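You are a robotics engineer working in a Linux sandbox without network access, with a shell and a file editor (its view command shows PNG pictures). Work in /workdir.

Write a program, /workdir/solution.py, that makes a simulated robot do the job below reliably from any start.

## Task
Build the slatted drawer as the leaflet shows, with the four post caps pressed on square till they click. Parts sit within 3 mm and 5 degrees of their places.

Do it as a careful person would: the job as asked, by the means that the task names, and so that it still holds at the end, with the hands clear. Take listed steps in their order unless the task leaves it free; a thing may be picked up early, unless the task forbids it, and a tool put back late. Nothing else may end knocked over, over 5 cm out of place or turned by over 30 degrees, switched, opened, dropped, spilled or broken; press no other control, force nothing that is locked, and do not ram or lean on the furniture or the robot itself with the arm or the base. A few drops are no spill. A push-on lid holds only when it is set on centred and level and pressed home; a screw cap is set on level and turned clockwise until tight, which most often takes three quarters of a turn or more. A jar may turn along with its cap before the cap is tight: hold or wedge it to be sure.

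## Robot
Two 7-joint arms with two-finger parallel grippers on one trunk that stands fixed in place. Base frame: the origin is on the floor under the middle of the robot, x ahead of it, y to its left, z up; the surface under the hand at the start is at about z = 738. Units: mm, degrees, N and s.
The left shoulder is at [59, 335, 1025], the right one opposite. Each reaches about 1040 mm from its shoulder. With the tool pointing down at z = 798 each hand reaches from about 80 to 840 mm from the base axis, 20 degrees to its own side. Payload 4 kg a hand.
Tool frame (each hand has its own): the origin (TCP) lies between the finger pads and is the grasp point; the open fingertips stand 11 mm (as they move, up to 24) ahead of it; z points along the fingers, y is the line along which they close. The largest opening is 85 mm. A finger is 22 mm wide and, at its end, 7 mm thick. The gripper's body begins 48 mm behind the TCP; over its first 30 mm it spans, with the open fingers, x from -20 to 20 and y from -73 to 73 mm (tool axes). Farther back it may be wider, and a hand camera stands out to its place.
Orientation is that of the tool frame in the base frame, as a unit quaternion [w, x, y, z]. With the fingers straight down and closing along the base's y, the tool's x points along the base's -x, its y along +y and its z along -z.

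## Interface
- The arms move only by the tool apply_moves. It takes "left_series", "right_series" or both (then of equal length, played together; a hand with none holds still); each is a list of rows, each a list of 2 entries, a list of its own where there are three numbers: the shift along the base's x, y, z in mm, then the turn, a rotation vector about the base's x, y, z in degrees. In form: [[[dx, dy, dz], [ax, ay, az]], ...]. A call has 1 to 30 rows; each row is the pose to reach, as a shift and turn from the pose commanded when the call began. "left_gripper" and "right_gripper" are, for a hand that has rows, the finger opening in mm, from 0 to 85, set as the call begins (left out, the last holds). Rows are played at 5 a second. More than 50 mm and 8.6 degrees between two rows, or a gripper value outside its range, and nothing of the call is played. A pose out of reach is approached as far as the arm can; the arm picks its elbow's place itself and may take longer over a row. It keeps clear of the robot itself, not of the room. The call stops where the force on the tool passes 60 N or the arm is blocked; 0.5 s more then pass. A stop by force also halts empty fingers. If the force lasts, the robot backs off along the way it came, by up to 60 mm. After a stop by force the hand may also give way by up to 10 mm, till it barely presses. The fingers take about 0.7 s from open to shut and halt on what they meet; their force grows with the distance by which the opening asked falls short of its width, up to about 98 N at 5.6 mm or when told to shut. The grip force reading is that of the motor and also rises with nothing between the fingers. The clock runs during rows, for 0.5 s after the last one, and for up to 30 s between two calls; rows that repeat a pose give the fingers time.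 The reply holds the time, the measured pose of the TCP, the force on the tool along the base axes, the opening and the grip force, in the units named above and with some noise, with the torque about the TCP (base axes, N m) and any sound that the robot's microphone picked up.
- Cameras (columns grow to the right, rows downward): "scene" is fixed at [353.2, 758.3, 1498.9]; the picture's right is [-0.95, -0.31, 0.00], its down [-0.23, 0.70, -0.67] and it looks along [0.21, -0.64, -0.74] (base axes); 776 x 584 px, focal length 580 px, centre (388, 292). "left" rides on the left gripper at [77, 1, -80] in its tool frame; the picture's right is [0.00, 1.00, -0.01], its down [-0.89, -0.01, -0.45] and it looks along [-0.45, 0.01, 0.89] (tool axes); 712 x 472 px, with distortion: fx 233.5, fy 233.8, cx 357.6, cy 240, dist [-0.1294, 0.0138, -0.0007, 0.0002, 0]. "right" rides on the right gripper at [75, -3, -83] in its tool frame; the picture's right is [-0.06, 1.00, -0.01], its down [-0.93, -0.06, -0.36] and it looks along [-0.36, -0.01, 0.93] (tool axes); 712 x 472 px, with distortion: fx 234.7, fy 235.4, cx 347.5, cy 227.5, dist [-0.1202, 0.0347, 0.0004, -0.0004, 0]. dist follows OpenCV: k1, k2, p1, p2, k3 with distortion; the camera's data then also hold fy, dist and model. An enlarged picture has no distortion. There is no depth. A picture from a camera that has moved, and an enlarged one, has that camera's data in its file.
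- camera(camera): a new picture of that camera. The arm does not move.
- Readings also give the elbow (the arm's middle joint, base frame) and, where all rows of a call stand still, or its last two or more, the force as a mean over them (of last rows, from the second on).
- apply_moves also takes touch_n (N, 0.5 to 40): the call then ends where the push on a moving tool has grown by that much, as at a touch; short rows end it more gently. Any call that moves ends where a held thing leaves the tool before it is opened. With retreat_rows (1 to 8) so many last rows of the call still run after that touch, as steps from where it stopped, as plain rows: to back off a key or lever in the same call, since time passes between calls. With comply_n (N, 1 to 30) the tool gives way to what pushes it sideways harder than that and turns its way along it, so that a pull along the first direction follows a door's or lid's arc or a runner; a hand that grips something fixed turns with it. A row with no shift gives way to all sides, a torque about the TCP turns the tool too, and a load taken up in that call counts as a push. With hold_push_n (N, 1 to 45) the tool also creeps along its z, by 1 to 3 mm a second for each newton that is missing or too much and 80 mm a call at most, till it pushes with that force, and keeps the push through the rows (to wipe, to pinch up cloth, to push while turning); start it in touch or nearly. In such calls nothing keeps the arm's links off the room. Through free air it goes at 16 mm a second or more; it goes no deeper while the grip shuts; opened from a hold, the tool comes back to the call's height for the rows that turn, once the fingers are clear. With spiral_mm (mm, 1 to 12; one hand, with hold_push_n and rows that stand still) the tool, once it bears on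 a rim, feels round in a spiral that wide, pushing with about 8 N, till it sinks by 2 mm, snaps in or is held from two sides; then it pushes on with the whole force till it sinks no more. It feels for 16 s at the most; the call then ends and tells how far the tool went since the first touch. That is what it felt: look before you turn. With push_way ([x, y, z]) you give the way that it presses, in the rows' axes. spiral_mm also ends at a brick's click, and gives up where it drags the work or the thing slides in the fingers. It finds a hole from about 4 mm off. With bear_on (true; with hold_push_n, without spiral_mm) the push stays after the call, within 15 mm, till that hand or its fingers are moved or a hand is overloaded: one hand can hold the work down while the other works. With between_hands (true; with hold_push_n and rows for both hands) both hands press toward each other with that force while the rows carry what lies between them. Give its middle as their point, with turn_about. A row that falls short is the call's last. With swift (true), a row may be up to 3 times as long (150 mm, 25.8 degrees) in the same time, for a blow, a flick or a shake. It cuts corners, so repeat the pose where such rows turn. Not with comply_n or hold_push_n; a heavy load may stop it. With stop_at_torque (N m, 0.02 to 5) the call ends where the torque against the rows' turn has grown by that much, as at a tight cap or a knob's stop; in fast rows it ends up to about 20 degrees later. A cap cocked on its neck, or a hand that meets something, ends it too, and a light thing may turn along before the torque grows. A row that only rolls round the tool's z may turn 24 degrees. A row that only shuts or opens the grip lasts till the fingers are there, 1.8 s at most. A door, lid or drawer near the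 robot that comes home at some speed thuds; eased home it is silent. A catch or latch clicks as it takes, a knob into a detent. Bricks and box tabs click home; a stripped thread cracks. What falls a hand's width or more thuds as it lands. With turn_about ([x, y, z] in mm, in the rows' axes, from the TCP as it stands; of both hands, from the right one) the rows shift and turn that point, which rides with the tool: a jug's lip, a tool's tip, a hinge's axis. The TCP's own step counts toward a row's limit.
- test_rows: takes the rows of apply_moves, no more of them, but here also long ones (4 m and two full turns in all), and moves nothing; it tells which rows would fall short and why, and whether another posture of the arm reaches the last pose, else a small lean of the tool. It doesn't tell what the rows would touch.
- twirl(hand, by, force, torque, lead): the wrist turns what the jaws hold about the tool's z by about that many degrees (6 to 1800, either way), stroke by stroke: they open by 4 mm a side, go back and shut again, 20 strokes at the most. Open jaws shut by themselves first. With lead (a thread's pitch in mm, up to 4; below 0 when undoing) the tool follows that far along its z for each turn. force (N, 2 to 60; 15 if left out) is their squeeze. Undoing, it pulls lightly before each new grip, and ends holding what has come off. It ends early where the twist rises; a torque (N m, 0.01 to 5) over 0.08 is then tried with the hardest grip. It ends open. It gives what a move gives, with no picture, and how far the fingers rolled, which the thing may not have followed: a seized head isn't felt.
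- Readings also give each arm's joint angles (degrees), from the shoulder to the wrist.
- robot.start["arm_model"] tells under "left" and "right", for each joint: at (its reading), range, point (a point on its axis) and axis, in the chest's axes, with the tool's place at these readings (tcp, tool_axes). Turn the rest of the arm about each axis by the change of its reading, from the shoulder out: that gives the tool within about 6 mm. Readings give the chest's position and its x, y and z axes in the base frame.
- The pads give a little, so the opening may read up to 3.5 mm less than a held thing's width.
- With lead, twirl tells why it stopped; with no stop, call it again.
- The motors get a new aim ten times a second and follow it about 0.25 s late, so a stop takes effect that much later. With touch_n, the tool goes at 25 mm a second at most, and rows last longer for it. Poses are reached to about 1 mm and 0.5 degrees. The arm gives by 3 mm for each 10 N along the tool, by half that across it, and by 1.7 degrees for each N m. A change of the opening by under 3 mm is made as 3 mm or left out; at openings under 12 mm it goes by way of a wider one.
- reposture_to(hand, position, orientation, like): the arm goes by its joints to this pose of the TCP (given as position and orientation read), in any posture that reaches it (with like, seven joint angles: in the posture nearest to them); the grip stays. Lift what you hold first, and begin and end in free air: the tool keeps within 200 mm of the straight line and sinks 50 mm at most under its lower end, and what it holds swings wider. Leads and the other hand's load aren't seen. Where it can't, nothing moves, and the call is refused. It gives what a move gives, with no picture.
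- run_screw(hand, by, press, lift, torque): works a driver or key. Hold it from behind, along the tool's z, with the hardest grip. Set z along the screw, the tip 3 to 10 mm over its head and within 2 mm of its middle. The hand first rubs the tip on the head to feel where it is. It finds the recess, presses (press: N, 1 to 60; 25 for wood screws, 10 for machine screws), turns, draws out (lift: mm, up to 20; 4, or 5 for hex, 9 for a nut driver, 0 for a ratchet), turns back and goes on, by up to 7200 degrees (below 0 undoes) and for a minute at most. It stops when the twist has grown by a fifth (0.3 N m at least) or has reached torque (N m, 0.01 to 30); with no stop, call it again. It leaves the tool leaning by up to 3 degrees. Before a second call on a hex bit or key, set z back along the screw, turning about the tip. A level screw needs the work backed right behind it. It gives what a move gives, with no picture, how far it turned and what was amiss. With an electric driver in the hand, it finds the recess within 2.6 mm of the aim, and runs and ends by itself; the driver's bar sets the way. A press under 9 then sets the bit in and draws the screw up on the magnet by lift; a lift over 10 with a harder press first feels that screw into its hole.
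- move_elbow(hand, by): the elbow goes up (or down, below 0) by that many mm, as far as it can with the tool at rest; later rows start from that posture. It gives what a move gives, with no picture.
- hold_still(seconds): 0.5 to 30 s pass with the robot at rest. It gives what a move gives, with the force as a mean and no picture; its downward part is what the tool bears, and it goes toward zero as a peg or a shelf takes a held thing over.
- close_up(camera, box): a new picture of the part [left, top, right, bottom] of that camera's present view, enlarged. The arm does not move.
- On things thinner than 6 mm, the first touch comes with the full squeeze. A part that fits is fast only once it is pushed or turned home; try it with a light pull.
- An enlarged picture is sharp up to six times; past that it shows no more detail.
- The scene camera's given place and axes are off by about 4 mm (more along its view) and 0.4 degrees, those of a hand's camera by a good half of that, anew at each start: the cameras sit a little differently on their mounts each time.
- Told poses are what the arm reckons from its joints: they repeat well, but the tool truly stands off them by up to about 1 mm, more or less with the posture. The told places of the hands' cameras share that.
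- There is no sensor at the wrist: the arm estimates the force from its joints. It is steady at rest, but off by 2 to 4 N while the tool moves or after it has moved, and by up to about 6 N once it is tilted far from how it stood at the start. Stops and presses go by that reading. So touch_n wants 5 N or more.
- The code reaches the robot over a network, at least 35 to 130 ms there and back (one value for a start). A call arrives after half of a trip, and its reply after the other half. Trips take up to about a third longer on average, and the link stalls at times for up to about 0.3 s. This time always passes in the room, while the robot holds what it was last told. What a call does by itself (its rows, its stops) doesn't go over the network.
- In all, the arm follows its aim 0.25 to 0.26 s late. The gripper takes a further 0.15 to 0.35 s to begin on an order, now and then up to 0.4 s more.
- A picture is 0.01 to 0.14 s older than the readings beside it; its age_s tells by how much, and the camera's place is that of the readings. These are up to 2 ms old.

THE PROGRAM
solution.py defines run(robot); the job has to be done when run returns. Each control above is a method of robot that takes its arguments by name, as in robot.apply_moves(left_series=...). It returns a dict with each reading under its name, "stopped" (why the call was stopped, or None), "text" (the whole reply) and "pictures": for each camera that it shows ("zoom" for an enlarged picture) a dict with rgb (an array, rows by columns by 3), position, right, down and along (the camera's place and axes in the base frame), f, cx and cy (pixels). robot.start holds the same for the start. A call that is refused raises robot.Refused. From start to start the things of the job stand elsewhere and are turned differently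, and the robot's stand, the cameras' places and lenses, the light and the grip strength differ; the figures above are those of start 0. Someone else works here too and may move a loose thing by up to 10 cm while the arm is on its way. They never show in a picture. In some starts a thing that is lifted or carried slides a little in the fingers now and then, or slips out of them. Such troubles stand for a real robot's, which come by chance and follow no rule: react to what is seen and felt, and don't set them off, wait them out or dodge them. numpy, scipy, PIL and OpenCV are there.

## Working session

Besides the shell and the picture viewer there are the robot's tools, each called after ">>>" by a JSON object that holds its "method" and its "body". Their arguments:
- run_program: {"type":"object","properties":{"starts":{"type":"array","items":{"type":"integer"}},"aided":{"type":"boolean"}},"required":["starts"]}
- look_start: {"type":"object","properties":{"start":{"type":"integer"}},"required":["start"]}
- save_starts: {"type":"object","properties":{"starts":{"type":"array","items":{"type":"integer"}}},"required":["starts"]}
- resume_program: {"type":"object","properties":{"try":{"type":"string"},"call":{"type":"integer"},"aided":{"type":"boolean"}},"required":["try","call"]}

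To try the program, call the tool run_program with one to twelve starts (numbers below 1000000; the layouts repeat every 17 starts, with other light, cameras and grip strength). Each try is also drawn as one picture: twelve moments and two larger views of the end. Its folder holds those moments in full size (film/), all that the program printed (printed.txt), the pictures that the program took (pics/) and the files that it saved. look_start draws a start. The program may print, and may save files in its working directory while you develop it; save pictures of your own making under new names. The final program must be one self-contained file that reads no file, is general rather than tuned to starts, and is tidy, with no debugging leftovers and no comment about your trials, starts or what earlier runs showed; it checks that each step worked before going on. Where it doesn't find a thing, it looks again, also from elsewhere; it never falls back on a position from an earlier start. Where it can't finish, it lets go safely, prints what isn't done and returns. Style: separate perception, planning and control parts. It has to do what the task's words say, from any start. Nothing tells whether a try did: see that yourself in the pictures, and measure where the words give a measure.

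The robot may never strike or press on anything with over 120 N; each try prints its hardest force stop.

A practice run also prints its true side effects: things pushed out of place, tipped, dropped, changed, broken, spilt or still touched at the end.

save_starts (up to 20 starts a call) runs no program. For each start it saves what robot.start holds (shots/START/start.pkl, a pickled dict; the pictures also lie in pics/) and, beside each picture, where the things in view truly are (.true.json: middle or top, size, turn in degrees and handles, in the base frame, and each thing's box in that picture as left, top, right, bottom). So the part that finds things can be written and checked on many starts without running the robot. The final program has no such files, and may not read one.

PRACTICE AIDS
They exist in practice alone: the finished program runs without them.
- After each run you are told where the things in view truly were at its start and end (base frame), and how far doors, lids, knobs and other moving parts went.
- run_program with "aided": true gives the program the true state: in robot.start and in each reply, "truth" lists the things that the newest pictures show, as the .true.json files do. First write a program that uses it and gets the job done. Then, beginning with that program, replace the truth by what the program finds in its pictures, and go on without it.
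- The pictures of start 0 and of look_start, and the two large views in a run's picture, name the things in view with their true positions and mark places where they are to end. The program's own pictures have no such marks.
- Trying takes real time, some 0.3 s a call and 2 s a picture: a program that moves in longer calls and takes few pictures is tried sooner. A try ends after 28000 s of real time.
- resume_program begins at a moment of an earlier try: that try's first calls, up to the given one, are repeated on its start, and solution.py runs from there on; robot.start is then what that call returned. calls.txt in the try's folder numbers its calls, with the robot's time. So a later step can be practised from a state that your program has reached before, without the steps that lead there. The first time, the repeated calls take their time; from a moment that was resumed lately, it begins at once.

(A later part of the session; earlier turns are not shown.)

```bash
cd /workdir && wc -l src/*.py dev/*.py && cat dev/build.sh && cat src/a_geometry.py src/b_models.py
```

```text
   151 src/a_geometry.py
   219 src/b_models.py
   482 src/c_perception.py
   179 src/d_scene.py
   271 src/e_planning.py
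   126 src/f_control.py
   297 src/g_job.py
    59 dev/base0.py
    42 dev/col.py
    47 dev/collect.py
     7 dev/ed.py
    17 dev/lib.py
    11 dev/mont.py
    24 dev/reach.py
    35 dev/rect.py
    55 dev/replay.py
    22 dev/sheet.py
    11 dev/surveys.py
    25 dev/t1.py
    13 dev/t10.py
    17 dev/t11.py
    38 dev/t2.py
     9 dev/t3.py
    27 dev/t4.py
    13 dev/t5.py
    13 dev/t6.py
    15 dev/t7.py
    20 dev/t8.py
    20 dev/t9.py
    72 dev/tail.py
     9 dev/v1.py
    21 dev/v2.py
    37 dev/x1.py
    20 dev/x2.py
  2424 total
#!/bin/bash
# build.sh -> final solution.py ; build.sh dev [extra] -> with the development harness
cd /workdir
if [ "$1" = dev ]; then cat src/*.py dev/tail.py ${2:+dev/$2.py} > solution.py; else cat src/*.py | grep -v '^ *DEBUG(' > solution.py; fi
python3 -c "compile(open('solution.py').read(),'solution.py','exec')" && wc -l solution.py
"""Builds the slatted drawer: four posts, two rings of slats, the divider and four caps.

Sections: geometry, models, perception, planning, control, and the job itself.
Lengths are in mm, angles in degrees, forces in N; poses are 4x4 matrices in the base frame.
"""
import itertools
import re
from dataclasses import dataclass, field

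import cv2
import numpy as np
from scipy.optimize import linear_sum_assignment
from scipy.spatial.transform import Rotation

# ======================================================================================
# Geometry
# ======================================================================================

X, Y, Z = np.eye(3)
FINGERS_DOWN = np.diag([1.0, -1.0, -1.0])
CORNER_SIGNS = np.array(list(itertools.product((-1, 1), repeat=3)))


def turn(vector):
    return Rotation.from_rotvec(vector, degrees=True).as_matrix()


def turn_vector(rotation):
    return Rotation.from_matrix(rotation).as_rotvec(degrees=True)


def frame(origin=(0, 0, 0), rotation=None):
    pose = np.eye(4)
    pose[:3, 3] = origin
    if rotation is not None:
        pose[:3, :3] = rotation
    return pose


def upright(x, y, z, yaw=0.0):
    return frame((x, y, z), turn(yaw * Z))


def inverse(pose):
    return frame(-pose[:3, :3].T @ pose[:3, 3], pose[:3, :3].T)


def carry(pose, points):
    return np.asarray(points) @ pose[:3, :3].T + pose[:3, 3]


def shifted(pose, shift):
    return frame(pose[:3, 3] + shift, pose[:3, :3])


def raised(pose, height):
    return shifted(pose, height * Z)


def norm(vectors):
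    return np.linalg.norm(vectors, axis=-1)


def unit(vectors):
    return vectors / np.maximum(norm(vectors), 1e-9)[..., None]


def wrap(angle, period=360.0):
    return (angle + period / 2) % period - period / 2


def heading(vector):
    return np.degrees(np.arctan2(vector[1], vector[0]))


def yaw_of(pose):
    return heading(pose[:3, 0])


def angle_between(a, b):
    return np.degrees(np.arctan2(norm(np.cross(a, b)), np.dot(a, b)))


def difference(a, b):
    """Distance and angle between two poses."""
    return norm(a[:3, 3] - b[:3, 3]), norm(turn_vector(a[:3, :3] @ b[:3, :3].T))


def blend(a, b, share):
    """The pose that lies `share` of the way from `a` to `b`."""
    return frame(a[:3, 3] + share * (b[:3, 3] - a[:3, 3]),
                 turn(share * turn_vector(b[:3, :3] @ a[:3, :3].T)) @ a[:3, :3])


def subdivide(poses, shift, angle):
    """The same path in steps of at most `shift` and `angle`."""
    path = [poses[0]]
    for a, b in zip(poses, poses[1:]):
        count = max(1, int(np.ceil(max(np.divide(difference(a, b), (shift, angle))))))
        path += [blend(a, b, (k + 1) / count) for k in range(count)]
    return path


def lean_and_spin(rotation):
    """Splits a tool orientation into a lean off the vertical (a rotation vector) and a spin."""
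    lean = unit(np.cross(-Z, rotation[:, 2])) * angle_between(-Z, rotation[:, 2])
    return lean, heading(turn(-lean) @ rotation[:, 0])


def tool_pose(origin, spin, lean=(0, 0, 0)):
    """A tool pose whose camera side points along `spin`, leant off the vertical by `lean`."""
    return frame(origin, turn(lean) @ turn(spin * Z) @ FINGERS_DOWN)


@dataclass
class Box:
    pose: np.ndarray
    half: np.ndarray

    @staticmethod
    def spanning(xs, ys, zs):
        limits = np.array([xs, ys, zs], float)
        return Box(frame(limits.mean(axis=1)), np.ptp(limits, axis=1) / 2)

    def placed(self, pose, scale=1.0):
        return Box(pose @ frame(self.pose[:3, 3] * scale, self.pose[:3, :3]), self.half * scale)

    def local(self, points):
        return (points - self.pose[:3, 3]) @ self.pose[:3, :3]

    def distance(self, points):
        """Signed distance of points from the box's surface."""
        beyond = np.abs(self.local(points)) - self.half
        return norm(np.maximum(beyond, 0)) + np.minimum(beyond.max(axis=-1), 0)

    def hides(self, eye, points, margin=0.0):
        """Which of the sight lines from `eye` to `points` pass through the box."""
        start = self.local(eye)
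        way = self.local(points) - start + 1e-9
        low, high = (-self.half - margin - start) / way, (self.half + margin - start) / way
        enter, leave = np.minimum(low, high).max(axis=-1), np.maximum(low, high).min(axis=-1)
        return (enter < leave) & (enter < 1) & (leave > 0)

    def corners(self):
        return carry(self.pose, CORNER_SIGNS * self.half)

    def outline(self, spacing):
        """Points along the box's twelve edges."""
        ticks = [np.linspace(-h, h, int(np.ceil(2 * h / spacing)) + 1) for h in self.half]
        grid = np.stack(np.meshgrid(*ticks), axis=-1).reshape(-1, 3)
        return carry(self.pose, grid[np.isclose(np.abs(grid), self.half).sum(axis=1) >= 2])


# ======================================================================================
# Models: the kit at its nominal size (a start scales all of it by one factor), the gripper
# ======================================================================================

BOTTOM, POST, LONG, SHORT, DIVIDER, CAP = (
    "drawer bottom", "corner post", "long slat", "short slat", "divider", "post cap")
LEAFLET, HOLDER, LONG_RACK, SHORT_RACK = "leaflet", "post holder", "long rack", "short rack"
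KIT = {POST: 4, DIVIDER: 1, LONG: 4, SHORT: 4, CAP: 4}
FIXTURE_FOR = {POST: HOLDER, LONG: LONG_RACK, SHORT: SHORT_RACK, DIVIDER: SHORT_RACK}

PLATE = 18.0                # thickness of the bottom and of the post holder
SOCKET = (116.0, 71.0)      # a socket's middle, from the bottom's middle
POST_HEIGHT, TENON, STUD = 92.1, 12.5, 8.0
SLAT_HEIGHT, EAR = 45.15, 4.0
DIVIDER_HEIGHT, TAB = 76.0, 11.0
CAP_HEIGHT = 14.0
RACK_FLOOR, RACK_HEIGHT, RACK_PITCH = 16.0, 28.0, 34.0
HOLDER_FLOOR, HOLDER_PITCH = 6.0, 58.0
LEAFLET_SLOPE = 60.0
REST_HEIGHT = {POST: HOLDER_FLOOR + TENON, DIVIDER: RACK_FLOOR + TAB, LONG: RACK_FLOOR - EAR,
               SHORT: RACK_FLOOR - EAR, CAP: 0.0}      # of a part's origin, as the kit is laid out


@dataclass
class Edge:
    """A convex edge between two faces, rounded with `radius`."""
    start: np.ndarray
    end: np.ndarray
    normals: tuple
    radius: float


@dataclass
class Shape:
    material: str
    boxes: list
    edges: list = field(default_factory=list)
    symmetry: float = 180.0     # the smallest turn about z that leaves the shape as it is


def rectangle(half_x, half_y, x=0.0, y=0.0):
    return [(x + i * half_x, y + j * half_y) for i, j in ((1, -1), (1, 1), (-1, 1), (-1, -1))]


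def rim_edges(outline, level, facing, radius, axes=np.eye(3)):
    """The edges round a flat face, given by its anticlockwise outline (clockwise for a hole)."""
    corners = [np.array([*corner, level]) @ axes for corner in outline]
    return [Edge(a, b, (facing * axes[2], unit(np.cross(b - a, axes[2]))), radius)
            for a, b in zip(corners, corners[1:] + corners[:1])]


def prism_edges(outline, low, high, radius, axes=np.eye(3)):
    under = rim_edges(outline, low, -1, radius, axes)
    over = rim_edges(outline, high, 1, radius, axes)
    sides = [(under[i - 1].normals[1], under[i].normals[1]) for i in range(len(outline))]
    return under + over + [Edge(a.start, b.start, normals, radius)
                           for a, b, normals in zip(under, over, sides)
                           if np.cross(*normals) @ axes[2] > 0]


def block_shape(material, half_x, half_y, low, high, radius=1.0, symmetry=180.0):
    return Shape(material, [Box.spanning((-half_x, half_x), (-half_y, half_y), (low, high))],
                 prism_edges(rectangle(half_x, half_y), low, high, radius), symmetry)


def board_shape(material, right_half, blocks):
    """An 8 mm board in the x-z plane, from the right half of its outline, bottom to top."""
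    outline = right_half + [(-x, z) for x, z in reversed(right_half)]
    return Shape(material, [Box.spanning(xs, (-4, 4), zs) for xs, zs in blocks],
                 prism_edges(outline, -4, 4, 1.0, np.array([X, Z, -Y])))


def slat_shape(length):
    end, neck, top = length / 2, length / 2 - 14, SLAT_HEIGHT
    return board_shape(
        "wood", [(neck, EAR), (neck, 0), (end, 0), (end, top), (neck, top), (neck, top - EAR)],
        [((-end, end), (EAR, top - EAR)), ((neck, end), (0, top)), ((-end, -neck), (0, top))])


def post_shape():
    """Stands on its shoulder at z = 0, with grooves toward +x and +y."""
    side, floor, lip, tall = 13, 6, 4.4, (0, POST_HEIGHT)
    outline = [(side, -side), (side, -lip), (floor, -lip), (floor, lip), (side, lip), (side, side),
               (lip, side), (lip, floor), (-lip, floor), (-lip, side), (-side, side), (-side, -side)]
    blocks = [((-side, floor), (-side, floor), tall), ((-side, side), (-side, -lip), tall),
              ((-side, -lip), (-side, side), tall), ((lip, side), (lip, side), tall),
              ((-4, 4), (-4, 4), (0, POST_HEIGHT + STUD)), ((-7, 7), (-7, 7), (-TENON, 0))]
    return Shape("red", [Box.spanning(*block) for block in blocks],
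                 prism_edges(outline, *tall, 0.9), 360.0)


def bottom_shape():
    """Its top face is at z = 0; the holes show at the foot of their 1 mm chamfers."""
    holes = [rectangle(7.25, 7.25, x, y) for x, y in rectangle(*SOCKET)] + [rectangle(4.3, 40.3)]
    edges = prism_edges(rectangle(130, 85), -PLATE, 0, 1.0)
    for hole in holes:
        edges += rim_edges(hole[::-1], -1, 1, 0.0)
    return Shape("wood", [Box.spanning((-130, 130), (-85, 85), (-PLATE, -1))], edges)


SHAPES = {
    BOTTOM: bottom_shape(),
    POST: post_shape(),
    LONG: slat_shape(216.6),
    SHORT: slat_shape(126.6),
    DIVIDER: board_shape("green", [(40, -TAB), (40, 0), (64.6, 0), (64.6, DIVIDER_HEIGHT)],
                         [((-64.6, 64.6), (0, DIVIDER_HEIGHT)), ((-40, 40), (-TAB, 10))]),
    CAP: block_shape("black", 15, 15, 0, CAP_HEIGHT, 2.0, 90.0),
    HOLDER: block_shape("wood", 115, 35, 0, PLATE),
    LONG_RACK: block_shape("brown", 37, 2 * RACK_PITCH, 0, RACK_HEIGHT),
    SHORT_RACK: block_shape("brown", 37, 2.5 * RACK_PITCH, 0, RACK_HEIGHT),
    LEAFLET: Shape("white", [Box.spanning((0, 305), (-205, 205), (-120, 0))],
                   rim_edges(rectangle(150, 205, 150), 0, 1, 0.0), 360.0),
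}


@dataclass(eq=False)
class Body:
    """A thing at a pose; `spot` is the place in another body where it stands, if any."""
    kind: str
    pose: np.ndarray
    scale: float
    spot: object = None

    @property
    def base(self):
        return self.spot.base if self.spot else None

    @property
    def shape(self):
        return SHAPES[self.kind]

    def at(self, pose):
        return Body(self.kind, pose, self.scale)

    def boxes(self):
        return [box.placed(self.pose, self.scale) for box in self.shape.boxes]

    def bounds(self):
        low = np.min([box.pose[:3, 3] - box.half for box in self.shape.boxes], axis=0)
        high = np.max([box.pose[:3, 3] + box.half for box in self.shape.boxes], axis=0)
        return Box.spanning(*zip(low, high)).placed(self.pose, self.scale)

    def middle(self):
        return self.bounds().pose[:3, 3]

    def foot(self):
        return self.bounds().corners()[:, 2].min()

    def top(self):
        return self.bounds().corners()[:, 2].max()


@dataclass(eq=False)
class Spot:
    """A place for a part, in the frame of `base`; the last `depth` mm of the way are a fit."""
    kind: str
    base: Body
    local: np.ndarray
    depth: float

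    @property
    def pose(self):
        if self.base is None:
            return self.local
        return self.base.pose @ frame(self.local[:3, 3] * self.base.scale, self.local[:3, :3])

    def turns(self, step):
        return [Spot(self.kind, self.base, self.local @ upright(0, 0, 0, yaw), self.depth)
                for yaw in np.arange(0, 360, step)]


def building_steps(bottom):
    """The leaflet's steps, each a list of the seats that it fills."""
    x, y = SOCKET
    corners = [(-x, -y, 0), (x, -y, 90), (x, y, 180), (-x, y, 270)]
    sides = [(LONG, 0, -y, 0), (LONG, 0, y, 0), (SHORT, -x, 0, 90), (SHORT, x, 0, 90)]
    return [[Spot(POST, bottom, upright(x, y, 0, yaw), TENON) for x, y, yaw in corners],
            *([Spot(kind, bottom, upright(x, y, z, yaw), POST_HEIGHT - z) for kind, x, y, yaw in sides]
              for z in (0, SLAT_HEIGHT)),
            [Spot(DIVIDER, bottom, upright(0, 0, 0, 90), 2 * SLAT_HEIGHT + TAB)],
            [Spot(CAP, bottom, upright(x, y, POST_HEIGHT), STUD) for x, y, _ in corners]]


def slots_of(fixture, kind):
    """The places in the holder or in a rack where a part can stand."""
    if fixture.kind == HOLDER:
        places = [(HOLDER_PITCH * (i - 1.5), 0) for i in range(4)]
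    else:
        count = 4 if fixture.kind == LONG_RACK else 5
        places = [(0, RACK_PITCH * (i - (count - 1) / 2)) for i in range(count)]
    return [Spot(kind, fixture, upright(x, y, REST_HEIGHT[kind]), TENON) for x, y in places]


def fingertip(gap):
    """How far the fingertips stand ahead of the TCP at an opening."""
    return 24 - 13 * (np.clip(gap, 0, 85) / 85) ** 2.7


def finger_boxes(gap):
    """Pads, fingers, links and palm in the tool frame."""
    tip, inner = fingertip(gap), gap / 2
    one_side = [(11, (inner, inner + 5), (tip - 38, tip)),
                (8, (inner, inner + 11.5), (tip - 38, tip - 5)),
                (19, (inner, inner + 32), (tip - 58, tip - 37)),
                (20, (min(inner, 7), max(inner + 31, 55)), (-55, tip - 55))]
    return [Box.spanning((-x, x), side * np.array(ys), zs)
            for x, ys, zs in one_side for side in (1, -1)]


HOUSING_BOXES = [Box.spanning((-20, 20), (-40, 40), (-60, -48)),        # palm
                 Box.spanning((-20, 20), (-72, 72), (-100, -56)),       # knuckles
                 Box.spanning((-38, 38), (-42, 42), (-170, -100)),      # motor
                 Box.spanning((-56, -30), (-17, 17), (-120, -78)),      # connector
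                 Box.spanning((62, 106), (-18, 18), (-120, -76)),       # camera
                 Box.spanning((30, 80), (-47, 47), (-162, -138)),       # wrist module
                 Box.spanning((-55, 55), (-55, 55), (-360, -170))]      # wrist
```

```bash
cd /workdir && cat src/c_perception.py
```

```text
# ======================================================================================
# Perception
# ======================================================================================

TABLE_AREA = ((170, -780), (1010, 840))
MAP_CELL = 2.0


def ramp(value, zero, one):
    return np.clip((value - zero) / (one - zero), 0, 1)


def likeness(rgb, material):
    """How much colours look like a material, from 0 to 1, whatever the exposure."""
    log = np.log(rgb + 5)
    red, yellow = log[..., 0] - log[..., 1], log[..., 1] - log[..., 2]
    if material == "wood":
        return ramp(yellow, 0.15, 0.3) * ramp(red, -0.15, 0) * ramp(yellow - red, -0.12, 0.05)
    if material == "red":
        return ramp(red, 0.06, 0.22) * ramp(red + yellow, 0.15, 0.35) * ramp(1.5 * red - yellow, -0.7, -0.05)
    if material == "brown":
        return ramp(red + yellow, 0.25, 0.5)
    if material == "green":
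        return ramp(red, -0.1, -0.3) * ramp(yellow, 0.02, 0.15)
    if material == "black":
        return ramp(red + yellow, -0.2, -0.05) * ramp(red, 0.42, 0.28) * ramp(yellow, 0.5, 0.33)
    if material == "table":
        return ramp(red + yellow, 0.3, 0.1) * ramp(yellow, 0.25, 0.1)
    return ramp(red + yellow, -0.15, -0.02) * ramp(red + yellow, 0.6, 0.4)


def camera_pose(picture):
    axes = np.column_stack([picture[name] for name in ("right", "down", "along")])
    return frame(picture["position"], Rotation.from_matrix(axes).as_matrix())


@dataclass(eq=False)
class Mount:
    """How a hand's camera really sits, relative to the place that is told."""
    correction: np.ndarray = field(default_factory=lambda: np.eye(4))


class View:
    """An undistorted picture from a hand's camera; `blinds` are the robot's parts in its way."""

    def __init__(self, picture, mount, blinds):
        self.rgb = cv2.GaussianBlur(np.asarray(picture["rgb"], np.float32), (0, 0), 0.6)
        self.told = camera_pose(picture)
        self.focal = picture["f"]
        self.centre = np.array([picture["cx"], picture["cy"]]) - 0.5
        self.size = np.array(self.rgb.shape[1::-1])
        self.mount, self.blinds = mount, blinds
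        self._free = None

    @property
    def pose(self):
        return self.told @ self.mount.correction

    def pixels(self, points, pose=None):
        local = carry(inverse(self.pose if pose is None else pose), points)
        depth = np.maximum(local[..., 2:], 1e-3)
        return np.clip(self.centre + self.focal * local[..., :2] / depth, -9e3, 9e3)

    def colours(self, pixels):
        return cv2.remap(self.rgb, pixels.astype(np.float32), None, cv2.INTER_LINEAR,
                         borderMode=cv2.BORDER_REPLICATE)

    def shows(self, points, screens, pose=None):
        """Which points are in the picture and hidden neither by the robot nor by `screens`."""
        pose = self.pose if pose is None else pose
        pixels = self.pixels(points, pose)
        seen = np.all((pixels > 4) & (pixels < self.size - 5), axis=-1)
        for box in self.blinds:
            seen[seen] = ~box.hides(pose[:3, 3], points[seen], 1.0)
        for box in screens:
            seen[seen] = ~box.hides(pose[:3, 3], points[seen], -0.3)
        return seen

    def free(self, pixels):
        """1 where pixels show the room, fading to 0 at the fingers and the picture's border."""
        if self._free is None:
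            grid = np.stack(np.meshgrid(*(np.arange(0, n, 8) for n in self.size)), axis=-1)
            rays = np.dstack([(grid - self.centre) / self.focal, np.ones(grid.shape[:2])])
            seen = self.shows(carry(self.pose, 400 * rays), []).astype(np.float32)
            self._free = cv2.erode(seen, np.ones((3, 3)))
        return cv2.remap(self._free, (pixels / 8).astype(np.float32), None, cv2.INTER_LINEAR)


# ---- Fitting models to the edges in pictures -----------------------------------------

def edge_points(bodies, spacing):
    """Points along the bodies' edges: place, direction, face normals, radius, length, material."""
    rows, materials = [], []
    for body in bodies:
        rotation = body.pose[:3, :3]
        for edge in body.shape.edges:
            length = norm(edge.end - edge.start) - 3
            count = int(np.ceil(length / spacing))
            way = unit(edge.end - edge.start)
            places = edge.start + np.outer(1.5 + (np.arange(count) + 0.5) * length / count, way)
            rest = [*rotation @ way, *rotation @ edge.normals[0], *rotation @ edge.normals[1],
                    edge.radius, length / count]
            rows.append(np.hstack([carry(body.pose, places * body.scale), np.tile(rest, (count, 1))]))
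            materials += [body.shape.material] * count
    return np.vstack(rows), np.array(materials)


def edge_profiles(view, pose, samples, screens, taps):
    """Scans a picture across the visible model edges, at the offsets `taps`.

    Returns, for each sample: its place, the direction of the scan, the length of edge that it
    stands for, the size of a pixel there, and the edge strength at each tap.
    """
    rows, materials = samples
    eye = pose[:3, 3]
    sight = unit(eye - rows[:, :3])
    facing = np.stack([(rows[:, 6:9] * sight).sum(1), (rows[:, 9:12] * sight).sum(1)])
    keep = (facing.max(0) > 0.03) & (norm(np.cross(rows[:, 3:6], sight)) > 0.12)
    keep[keep] = view.shows(rows[keep, :3], screens, pose)
    if keep.sum() < 4:
        return None
    rows, materials, sight = rows[keep], materials[keep], sight[keep]
    crease = facing.min(0)[keep] > 0.03
    along, corner, radius = rows[:, 3:6], rows[:, 6:9] + rows[:, 9:12], rows[:, 12:13]
    across = np.cross(along, sight)
    length = rows[:, 13] * norm(across) * np.where(crease & (radius[:, 0] > 0), 0.35, 1)
    across = unit(across) * np.where((across * corner).sum(1) < 0, -1, 1)[:, None]
    places = rows[:, :3] + radius * (np.where(crease[:, None], unit(corner), across) - corner)

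    pixel = 1 / norm(view.pixels(places + across, pose) - view.pixels(places, pose))
    scan = places[:, None] + taps[:, None] * across[:, None]
    stride = along[:, None] * np.clip(2 * pixel, 0.5, 1.2)[:, None, None]
    rgb = sum(view.colours(view.pixels(scan + k * stride, pose)) for k in (-1, 0, 1)) / 3
    step = taps[1] - taps[0]
    blur = max(np.median(pixel), 0.22) / step
    rgb = cv2.GaussianBlur(rgb, (0, 1), 0.7 * blur)
    level = cv2.GaussianBlur(rgb.mean(axis=2), (0, 1), 8 * blur) + 20
    contrast = norm(np.gradient(rgb, axis=1)) * 2 * blur / level
    inside = np.roll(rgb, int(np.ceil(2 * blur)), axis=1)
    for material in set(materials):
        own = materials == material
        like = cv2.GaussianBlur(likeness(inside[own], material), (0, 1), 2 * blur)
        contrast[own] *= ramp(like, -0.08, 0.45)
    return places, across, length, pixel, contrast / (contrast + 0.2)


@dataclass
class Scan:
    """Edge strengths across model edges, and how the unknowns shift those edges."""
    slopes: np.ndarray
    length: np.ndarray
    pixel: np.ndarray
    strength: np.ndarray
    taps: np.ndarray

    def best_on_grid(self, reach):
        """The shift and turn, within `reach`, that lays most of the model on edges."""
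        lever = np.percentile(np.abs(self.slopes[:, :6]), 95, axis=0)
        stride = max(1.0, np.median(self.pixel))
        ticks = [np.linspace(-r, r, 2 * min(int(np.ceil(r * arm / stride)), 10) + 1)
                 for r, arm in zip(reach, lever)]
        grid = np.stack(np.meshgrid(*ticks), axis=-1).reshape(-1, 6)
        step = self.taps[1] - self.taps[0]
        some = np.unique(np.linspace(0, len(self.length) - 1, 500).astype(int))
        wide = cv2.dilate(self.strength[some], np.ones((1, int(stride / step) | 1)))
        wide = cv2.GaussianBlur(wide, (0, 1), 0.3 * stride / step)
        index = np.rint((grid @ self.slopes[some, :6].T - self.taps[0]) / step).astype(int)
        score = wide[np.arange(len(some)), np.clip(index, 0, len(self.taps) - 1)] @ self.length[some]
        return grid[np.argmax(score * (1 - 0.02 * norm(grid / np.maximum(reach, 1e-6))))]

    def nearest_edges(self, expected, width):
        """Offset and strength of the likeliest edge near each sample's expected offset."""
        s, row = self.strength, np.arange(len(self.length))
        peaks = s[:, 1:-1] * ((s[:, 1:-1] >= s[:, :-2]) & (s[:, 1:-1] > s[:, 2:]))
        near = np.exp(-0.5 * ((self.taps[1:-1] - expected[:, None]) / width[:, None]) ** 2)
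        k = np.argmax(peaks * near, axis=1) + 1
        bend = np.minimum(s[row, k - 1] - 2 * s[row, k] + s[row, k + 1], -1e-6)
        fine = np.clip(0.5 * (s[row, k - 1] - s[row, k + 1]) / bend, -0.5, 0.5)
        return self.taps[k] + fine * (self.taps[1] - self.taps[0]), peaks[row, k - 1]

    def solve(self, so_far, prior):
        """Robust least squares. Returns the unknowns' change and spread, and the edges' support."""
        change, tolerance = np.zeros(len(prior)), np.maximum(0.55, self.pixel)
        scaled = self.slopes * prior
        for widen in (2.5, 2.0, 1.5, 1.0, 1.0):
            expected = self.slopes @ change
            offset, strength = self.nearest_edges(expected, widen * tolerance)
            miss = np.abs(offset - expected) / (widen * tolerance)
            weight = (ramp(strength, 0.1, 0.6) * np.clip(1 - (miss / 2) ** 2, 0, 1) ** 2
                      * self.length / 25 / (0.35 * tolerance) ** 2)
            spread = np.linalg.inv((scaled.T * weight) @ scaled + np.eye(len(prior)))
            change = prior * (spread @ ((scaled.T * weight) @ offset - so_far / prior))
        found = ramp(strength, 0.1, 0.3) * ramp(miss, 1.6, 0.8)
        supports = [np.average(found, weights=self.length * share + 1e-9)
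                    for share in (1, self.slopes[:, 0] ** 2, self.slopes[:, 1] ** 2)]
        return change, prior * np.sqrt(np.diag(spread)), supports


@dataclass
class Fit:
    """`motion` takes the bodies to where they are seen.

    `support` is the share of their edges that was found, `firmness` the same share among the
    edges that pin down the less certain of x and y.
    """
    motion: np.ndarray
    growth: float = 1.0
    support: float = 0.0
    firmness: float = 0.0
    spread: np.ndarray = field(default_factory=lambda: np.full(6, np.inf))
    corrections: dict = field(default_factory=dict)


def twist(values):
    return frame(values[:3], turn(values[3:6]))


def twist_slopes(pose, places, across):
    """How far edges shift for each mm along and each degree about the axes of `pose`."""
    rotation = pose[:3, :3]
    return np.hstack([across @ rotation,
                      np.radians(np.cross(places - pose[:3, 3], across) @ rotation)])


def fit(bodies, views, sigma, reach=None, others=(), pivot=None, growth=0.0, mounts=()):
    """Moves `bodies`, as one, onto their edges in `views`.

    `sigma` is the doubt in their pose and `reach` the range that is searched, both as shifts
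    and turns in the frame `pivot`. `others` may hide them. With `growth`, their size is fitted
    too, and so are the corrections of the cameras in `mounts`.
    """
    pivot = bodies[0].pose if pivot is None else pivot
    wobble = 0.4 if len(views) > 1 else 0.0
    prior = np.maximum(1e-6, [*sigma, growth, *([2.5] * 3 + [0.3] * 3) * len(mounts),
                              *[wobble] * (3 * len(views))])
    unknowns = np.zeros(len(prior))
    of_mount = {mount: slice(7 + 6 * i, 13 + 6 * i) for i, mount in enumerate(mounts)}
    first = 7 + 6 * len(mounts)
    of_view = [slice(first + 3 * i, first + 3 * i + 3) for i in range(len(views))]
    spacing = np.clip(max(norm(body.bounds().half) for body in bodies) / 25, 1.5, 6)
    near = [box for other in others if norm(other.middle() - bodies[0].middle()) < 330
            for box in other.boxes()]

    def scan(span):
        motion = pivot @ twist(unknowns) @ inverse(pivot)
        moved = [Body(b.kind, motion @ b.pose, b.scale * (1 + unknowns[6])) for b in bodies]
        samples = edge_points(moved, spacing)
        screens = [box for body in moved for box in body.boxes()] + near
        step = np.clip(0.6 * min(norm(view.pose[:3, 3] - moved[0].middle()) / view.focal
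                                 for view in views), max(0.15, span / 70), 0.7)
        taps, parts = np.arange(-span, span, step), []
        for view, own in zip(views, of_view):
            mount = of_mount.get(view.mount)
            pose = shifted(view.pose @ twist(unknowns[mount]) if mount else view.pose, unknowns[own])
            profiles = edge_profiles(view, pose, samples, screens, taps)
            if profiles:
                places, across = profiles[:2]
                slopes = np.zeros((len(places), len(prior)))
                slopes[:, :6] = twist_slopes(shifted(pivot, pivot[:3, :3] @ unknowns[:3]), places, across)
                slopes[:, 6] = ((places - moved[0].pose[:3, 3]) * across).sum(1)
                slopes[:, own] = -across
                if mount:
                    slopes[:, mount] = -twist_slopes(pose, places, across)
                parts.append((slopes, *profiles[2:]))
        return Scan(*map(np.concatenate, zip(*parts)), taps) if parts else None

    if reach is not None:
        lever = max(norm(body.bounds().corners() - pivot[:3, 3]).max() for body in bodies)
        coarse = scan(4 + norm(reach[:3]) + lever * np.radians(norm(reach[3:])))
        if coarse:
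            unknowns[:6] = coarse.best_on_grid(np.array(reach, float))
    for _ in range(4):
        fine = scan(7.0)
        if fine is None:
            return Fit(np.eye(4))
        change, spread, supports = fine.solve(unknowns, prior)
        unknowns += change
        if np.abs(fine.slopes @ change).max() < 0.7:
            break
    return Fit(pivot @ twist(unknowns) @ inverse(pivot), 1 + unknowns[6],
               supports[0], min(supports), spread[:6],
               {mount: mount.correction @ twist(unknowns[own]) for mount, own in of_mount.items()})


def fit_resting(bodies, views, others, shift=6.0, yaw=4.0, height=0.7, **options):
    """Fits bodies that can only have slid and turned on what they stand on."""
    pivot = upright(*bodies[0].middle(), yaw_of(bodies[0].pose))
    return fit(bodies, views, (shift, shift, height, 0.1, 0.1, yaw),
               (shift, shift, height if height > 2 else 0, 0, 0, yaw), others, pivot, **options)


def groove_turn(post, views, others):
    """The quarter turn that lays the model's grooves on the notches in the post's top.

    Returns that turn and how clearly it beats the next best.
    """
    patch = np.array([(x, y, 0) for x in (-1.5, 0, 1.5) for y in (-2, 0, 2)])
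    quarters = [turn(90 * k * Z) for k in range(4)]
    spots = np.array([(patch + (9.5, y, POST_HEIGHT)) @ q.T for y in (0, 9.3) for q in quarters])
    spots = carry(post.pose, spots * post.scale)
    stud = Box.spanning((-4.7, 4.7), (-4.7, 4.7), (POST_HEIGHT, POST_HEIGHT + STUD))
    screens = [stud.placed(post.pose, post.scale)] + [other.bounds() for other in others]
    total, weights = np.zeros(4), np.full(4, 1e-6)
    for view in views:
        seen = view.shows(spots, screens)
        if seen[4:].sum() >= len(patch):
            log = np.log(view.colours(view.pixels(spots)) + 10)
            unlike = np.minimum(norm(log[:4] - np.median(log[4:][seen[4:]], axis=0)), 1.0)
            sharp = (view.focal / norm(view.pose[:3, 3] - spots[0, 0])) ** 2
            total += sharp * (unlike * seen[:4]).sum(1)
            weights += sharp * seen[:4].sum(1)
    notch = (total + 0.4e-6) / weights
    pairs = notch + np.roll(notch, -1)
    return 90 * np.argmax(pairs), np.diff(np.sort(pairs))[-1]


# ---- Finding things on the table -----------------------------------------------------

def plan_map(views, height, area, cue, tall=False):
    """A cue's value over the plane at `height`, from the views that look most steeply on it.

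    The flanks of `tall` things look like their tops, so for those all views have to agree.
    """
    xs, ys = (np.arange(low, high, MAP_CELL) for low, high in zip(*area))
    cells = np.stack([*np.meshgrid(xs, ys, indexing="ij"), np.full((len(xs), len(ys)), height)], -1)
    total, weights, agreed = np.zeros(cells.shape[:2]), np.full(cells.shape[:2], 1e-6), 1.0
    for view in views:
        pixels, sight = view.pixels(cells), view.pose[:3, 3] - cells
        free, steep = view.free(pixels), sight[..., 2] ** 2 / (sight ** 2).sum(-1)
        if free.any():
            value = cue(view.colours(pixels), view)
            total += free * steep ** 5 * value
            weights += free * steep ** 5
            if tall:
                solid = cv2.morphologyEx(value, cv2.MORPH_CLOSE, np.ones((7, 7)))
                agreed *= 1 - 0.5 * free * ramp(steep, 0.15, 0.4) * (1 - solid)
    if tall:
        agreed *= 0.3 + 0.7 * ramp(weights, 0, 0.1)
    return (agreed * total / weights).astype(np.float32), cells


def cue_for(material):
    """What tells a material from its surroundings on a plan map."""
    def table_colour(view):
        some = view.rgb[::6, ::6].reshape(-1, 3)
        table = some[(likeness(some, "table") > 0.9) & (some[:, 2] > 40)]
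        return np.median(table if len(table) > 50 else some, axis=0)

    def cue(rgb, view):
        if material == "black":
            dark = ramp(np.log((rgb[..., 2] + 5) / (table_colour(view)[2] + 5)), 0.2, -0.8)
            return dark * (0.3 + 0.7 * likeness(rgb, material))
        bright = np.log((rgb[..., 0] + 5) / (table_colour(view)[0] + 5))
        if material == "white":
            return likeness(rgb, material) * ramp(bright, 0.1, 0.45)
        if material == "wood":
            return likeness(rgb, material) * ramp(bright, -0.4, 0.9)
        return likeness(rgb, material)
    return cue


def footprint_kernel(half, yaw):
    """Weighs a turned rectangle against a border along its sides and its ends."""
    slack = max(0.0, 0.25 * (half[1] - 30))
    border = 9 + 2 * slack
    count = int((norm(half) + border) / MAP_CELL) + 2
    cells = np.stack(np.meshgrid(*[np.arange(-count, count + 1) * MAP_CELL] * 2, indexing="ij"), -1)
    beyond = np.abs(cells @ turn(yaw * Z)[:2, :2]) - half
    within = ramp(beyond, MAP_CELL / 2, -MAP_CELL / 2)
    beside = ramp(beyond, border + MAP_CELL, border) - ramp(beyond - slack, MAP_CELL / 2, -MAP_CELL / 2)
    zones = (within[..., 0] * within[..., 1], within[..., 0] * beside[..., 1],
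             beside[..., 0] * within[..., 1])
    ends = 0.5 if half[0] < 2 * half[1] else 0.25
    return sum(share * zone / zone.sum() for share, zone in zip((1, ends - 1, -ends), zones))


def footprint_peaks(values, cells, half, count, allowed=True):
    """The likeliest places and yaws of a rectangle on a plan map, best first."""
    period = 90 if np.isclose(*half) else 180
    yaws = np.arange(0, period, np.clip(np.degrees(max(3.5, half[1] / 12) / half[0]), 2, 10))
    best, best_yaw = np.full(values.shape, -np.inf, np.float32), np.zeros(values.shape)
    for yaw in yaws:
        score = cv2.filter2D(values, -1, footprint_kernel(half, yaw).astype(np.float32),
                             borderType=cv2.BORDER_REPLICATE)
        best_yaw[score > best] = yaw
        best = np.maximum(best, score)
    best = np.where(allowed, best, -np.inf)
    for _ in range(count):
        at = np.unravel_index(np.argmax(best), best.shape)
        if best[at] < 0.08:
            return
        yield cells[at], best_yaw[at]
        local = (cells - cells[at])[..., :2] @ turn(best_yaw[at] * Z)[:2, :2]
        best[np.all(np.abs(local) < half + 8, axis=-1)] = -np.inf


def within(outline, places):
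    """How far places lie inside a convex, anticlockwise outline."""
    sides = unit(np.roll(outline, -1, axis=0) - outline)
    inward = np.column_stack([-sides[:, 1], sides[:, 0]])
    return (places[..., :2] @ inward.T - (outline * inward).sum(1)).min(axis=-1)


def find_table(views, height, inside):
    """The outline of the table top that surrounds the place `inside`."""
    values, cells = plan_map(views, height, TABLE_AREA, lambda rgb, view: likeness(rgb, "table"))
    solid = cv2.morphologyEx(np.uint8(cv2.blur(values, (7, 7)) > 0.5), cv2.MORPH_OPEN, np.ones((11, 11)))
    labels = cv2.connectedComponents(solid)[1]
    around = np.unique(labels[(norm(cells[..., :2] - inside[:2]) < 300) & (labels > 0)])
    if not len(around):
        return np.array(rectangle(*np.ptp(TABLE_AREA, axis=0) / 2, *np.mean(TABLE_AREA, axis=0)))
    return cv2.convexHull(np.float32(cells[np.isin(labels, around)][:, :2]))[:, 0]


def find(model, views, known, count, outline):
    """Finds up to `count` bodies that stand as `model` does within `outline`, besides the `known`."""
    half = model.bounds().half[:2]
    crest = {POST: STUD, LONG: EAR, SHORT: EAR}.get(model.kind, 0) * model.scale
    values, cells = plan_map(views, model.top() - crest, TABLE_AREA, cue_for(model.shape.material),
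                             model.kind in (POST, DIVIDER))
    allowed = within(outline, cells) > 0
    for other in known:
        allowed &= other.bounds().distance(cells - 2 * Z) > 3
    least, plenty = (0.68, 0.8) if model.kind == CAP else (0.55, 0.68)
    found = {}
    for place, yaw in footprint_peaks(values, cells, half, 2 * count + 10, allowed):
        for flip in (0, 90, 180, 270) if model.kind == POST else (0,):
            body = model.at(upright(*place[:2], 0, yaw + flip) @ model.pose)
            rivals = [other for other in found if other.bounds().distance(body.middle()) < 10]
            others = [other for other in (*known, *found) if other not in rivals]
            result = fit_resting([body], views, others, 6, min(25, 350 / half[0]))
            merit = result.support - 0.15 * result.spread[:2].max()
            DEBUG("find", model.kind, np.round(place), round(yaw + flip), round(result.support, 2), round(result.firmness, 2), np.round(result.spread[:2], 1))
            if merit > max([least] + [found[other] for other in rivals]):
                found = {other: found[other] for other in found if other not in rivals}
                found[body.at(result.motion @ body.pose)] = merit
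        if sum(merit > plenty for merit in found.values()) >= count:
            break
    return sorted(found, key=found.get, reverse=True)[:count]


def find_bottom(views, table, scale, height_doubt, growth):
    """Finds the drawer bottom; its height and size are fitted within the given doubts."""
    values, cells = plan_map(views, table + PLATE * scale, TABLE_AREA,
                             lambda rgb, view: likeness(rgb, "wood"))
    best, best_support = None, 0.45
    for place, yaw in footprint_peaks(values, cells, scale * np.array([130, 85]), 3):
        for size in np.unique(scale + growth * np.array([-1, -0.5, 0, 0.5, 1])):
            body = Body(BOTTOM, upright(*place, yaw), size)
            result = fit_resting([body], views, (), 12, 3, height_doubt, growth=growth)
            if result.support > best_support:
                best = Body(BOTTOM, result.motion @ body.pose, size * result.growth)
                best_support = result.support
        if best_support > 0.6:
            break
    return best


def find_leaflet(views, table):
    """Finds the leaflet by its lower edge, where white paper meets the table."""
    values, cells = plan_map(views, table + 3, ((500, -600), (1200, 700)), cue_for("white"))
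    ticks = np.arange(-125, 126) * MAP_CELL
    grid = np.stack(np.meshgrid(ticks, ticks, indexing="ij"), -1)
    guesses = []
    for yaw in range(-45, 46, 3):
        back, aside = np.moveaxis(grid @ turn(yaw * Z)[:2, :2], -1, 0)
        paper = (back > 0) & (back < 14) & (np.abs(aside) < 195)
        before = (back < 0) & (back > -14) & (np.abs(aside) < 195)
        beside = (back > 0) & (back < 14) & (np.abs(np.abs(aside) - 230) < 15)
        kernel = paper / paper.sum() - 0.7 * before / before.sum() - 0.3 * beside / beside.sum()
        score = cv2.filter2D(values, -1, kernel.astype(np.float32), borderType=cv2.BORDER_REPLICATE)
        at = np.unravel_index(np.argmax(score), score.shape)
        guesses.append((score[at], upright(*cells[at], yaw)))
    score, pose = max(guesses, key=lambda guess: guess[0])
    pose = pose @ frame(rotation=turn(-LEAFLET_SLOPE * Y))
    fits = [(fit([Body(LEAFLET, pose, size)], views, (6, 20, 6, 2, 3, 2), (3, 20, 3, 0, 0, 0), growth=0.02), size)
            for size in (0.94, 0.97, 1.0, 1.03, 1.06)]
    result, size = max(fits, key=lambda pair: pair[0].support)
    DEBUG("leaflet", round(float(score), 2), np.round([f.support for f, _ in fits], 2), round(size * result.growth, 2), round(angle_between((result.motion @ pose)[:3, 2], Z), 1))
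    return Body(LEAFLET, result.motion @ pose, size * result.growth) if score > 0.3 else None
```

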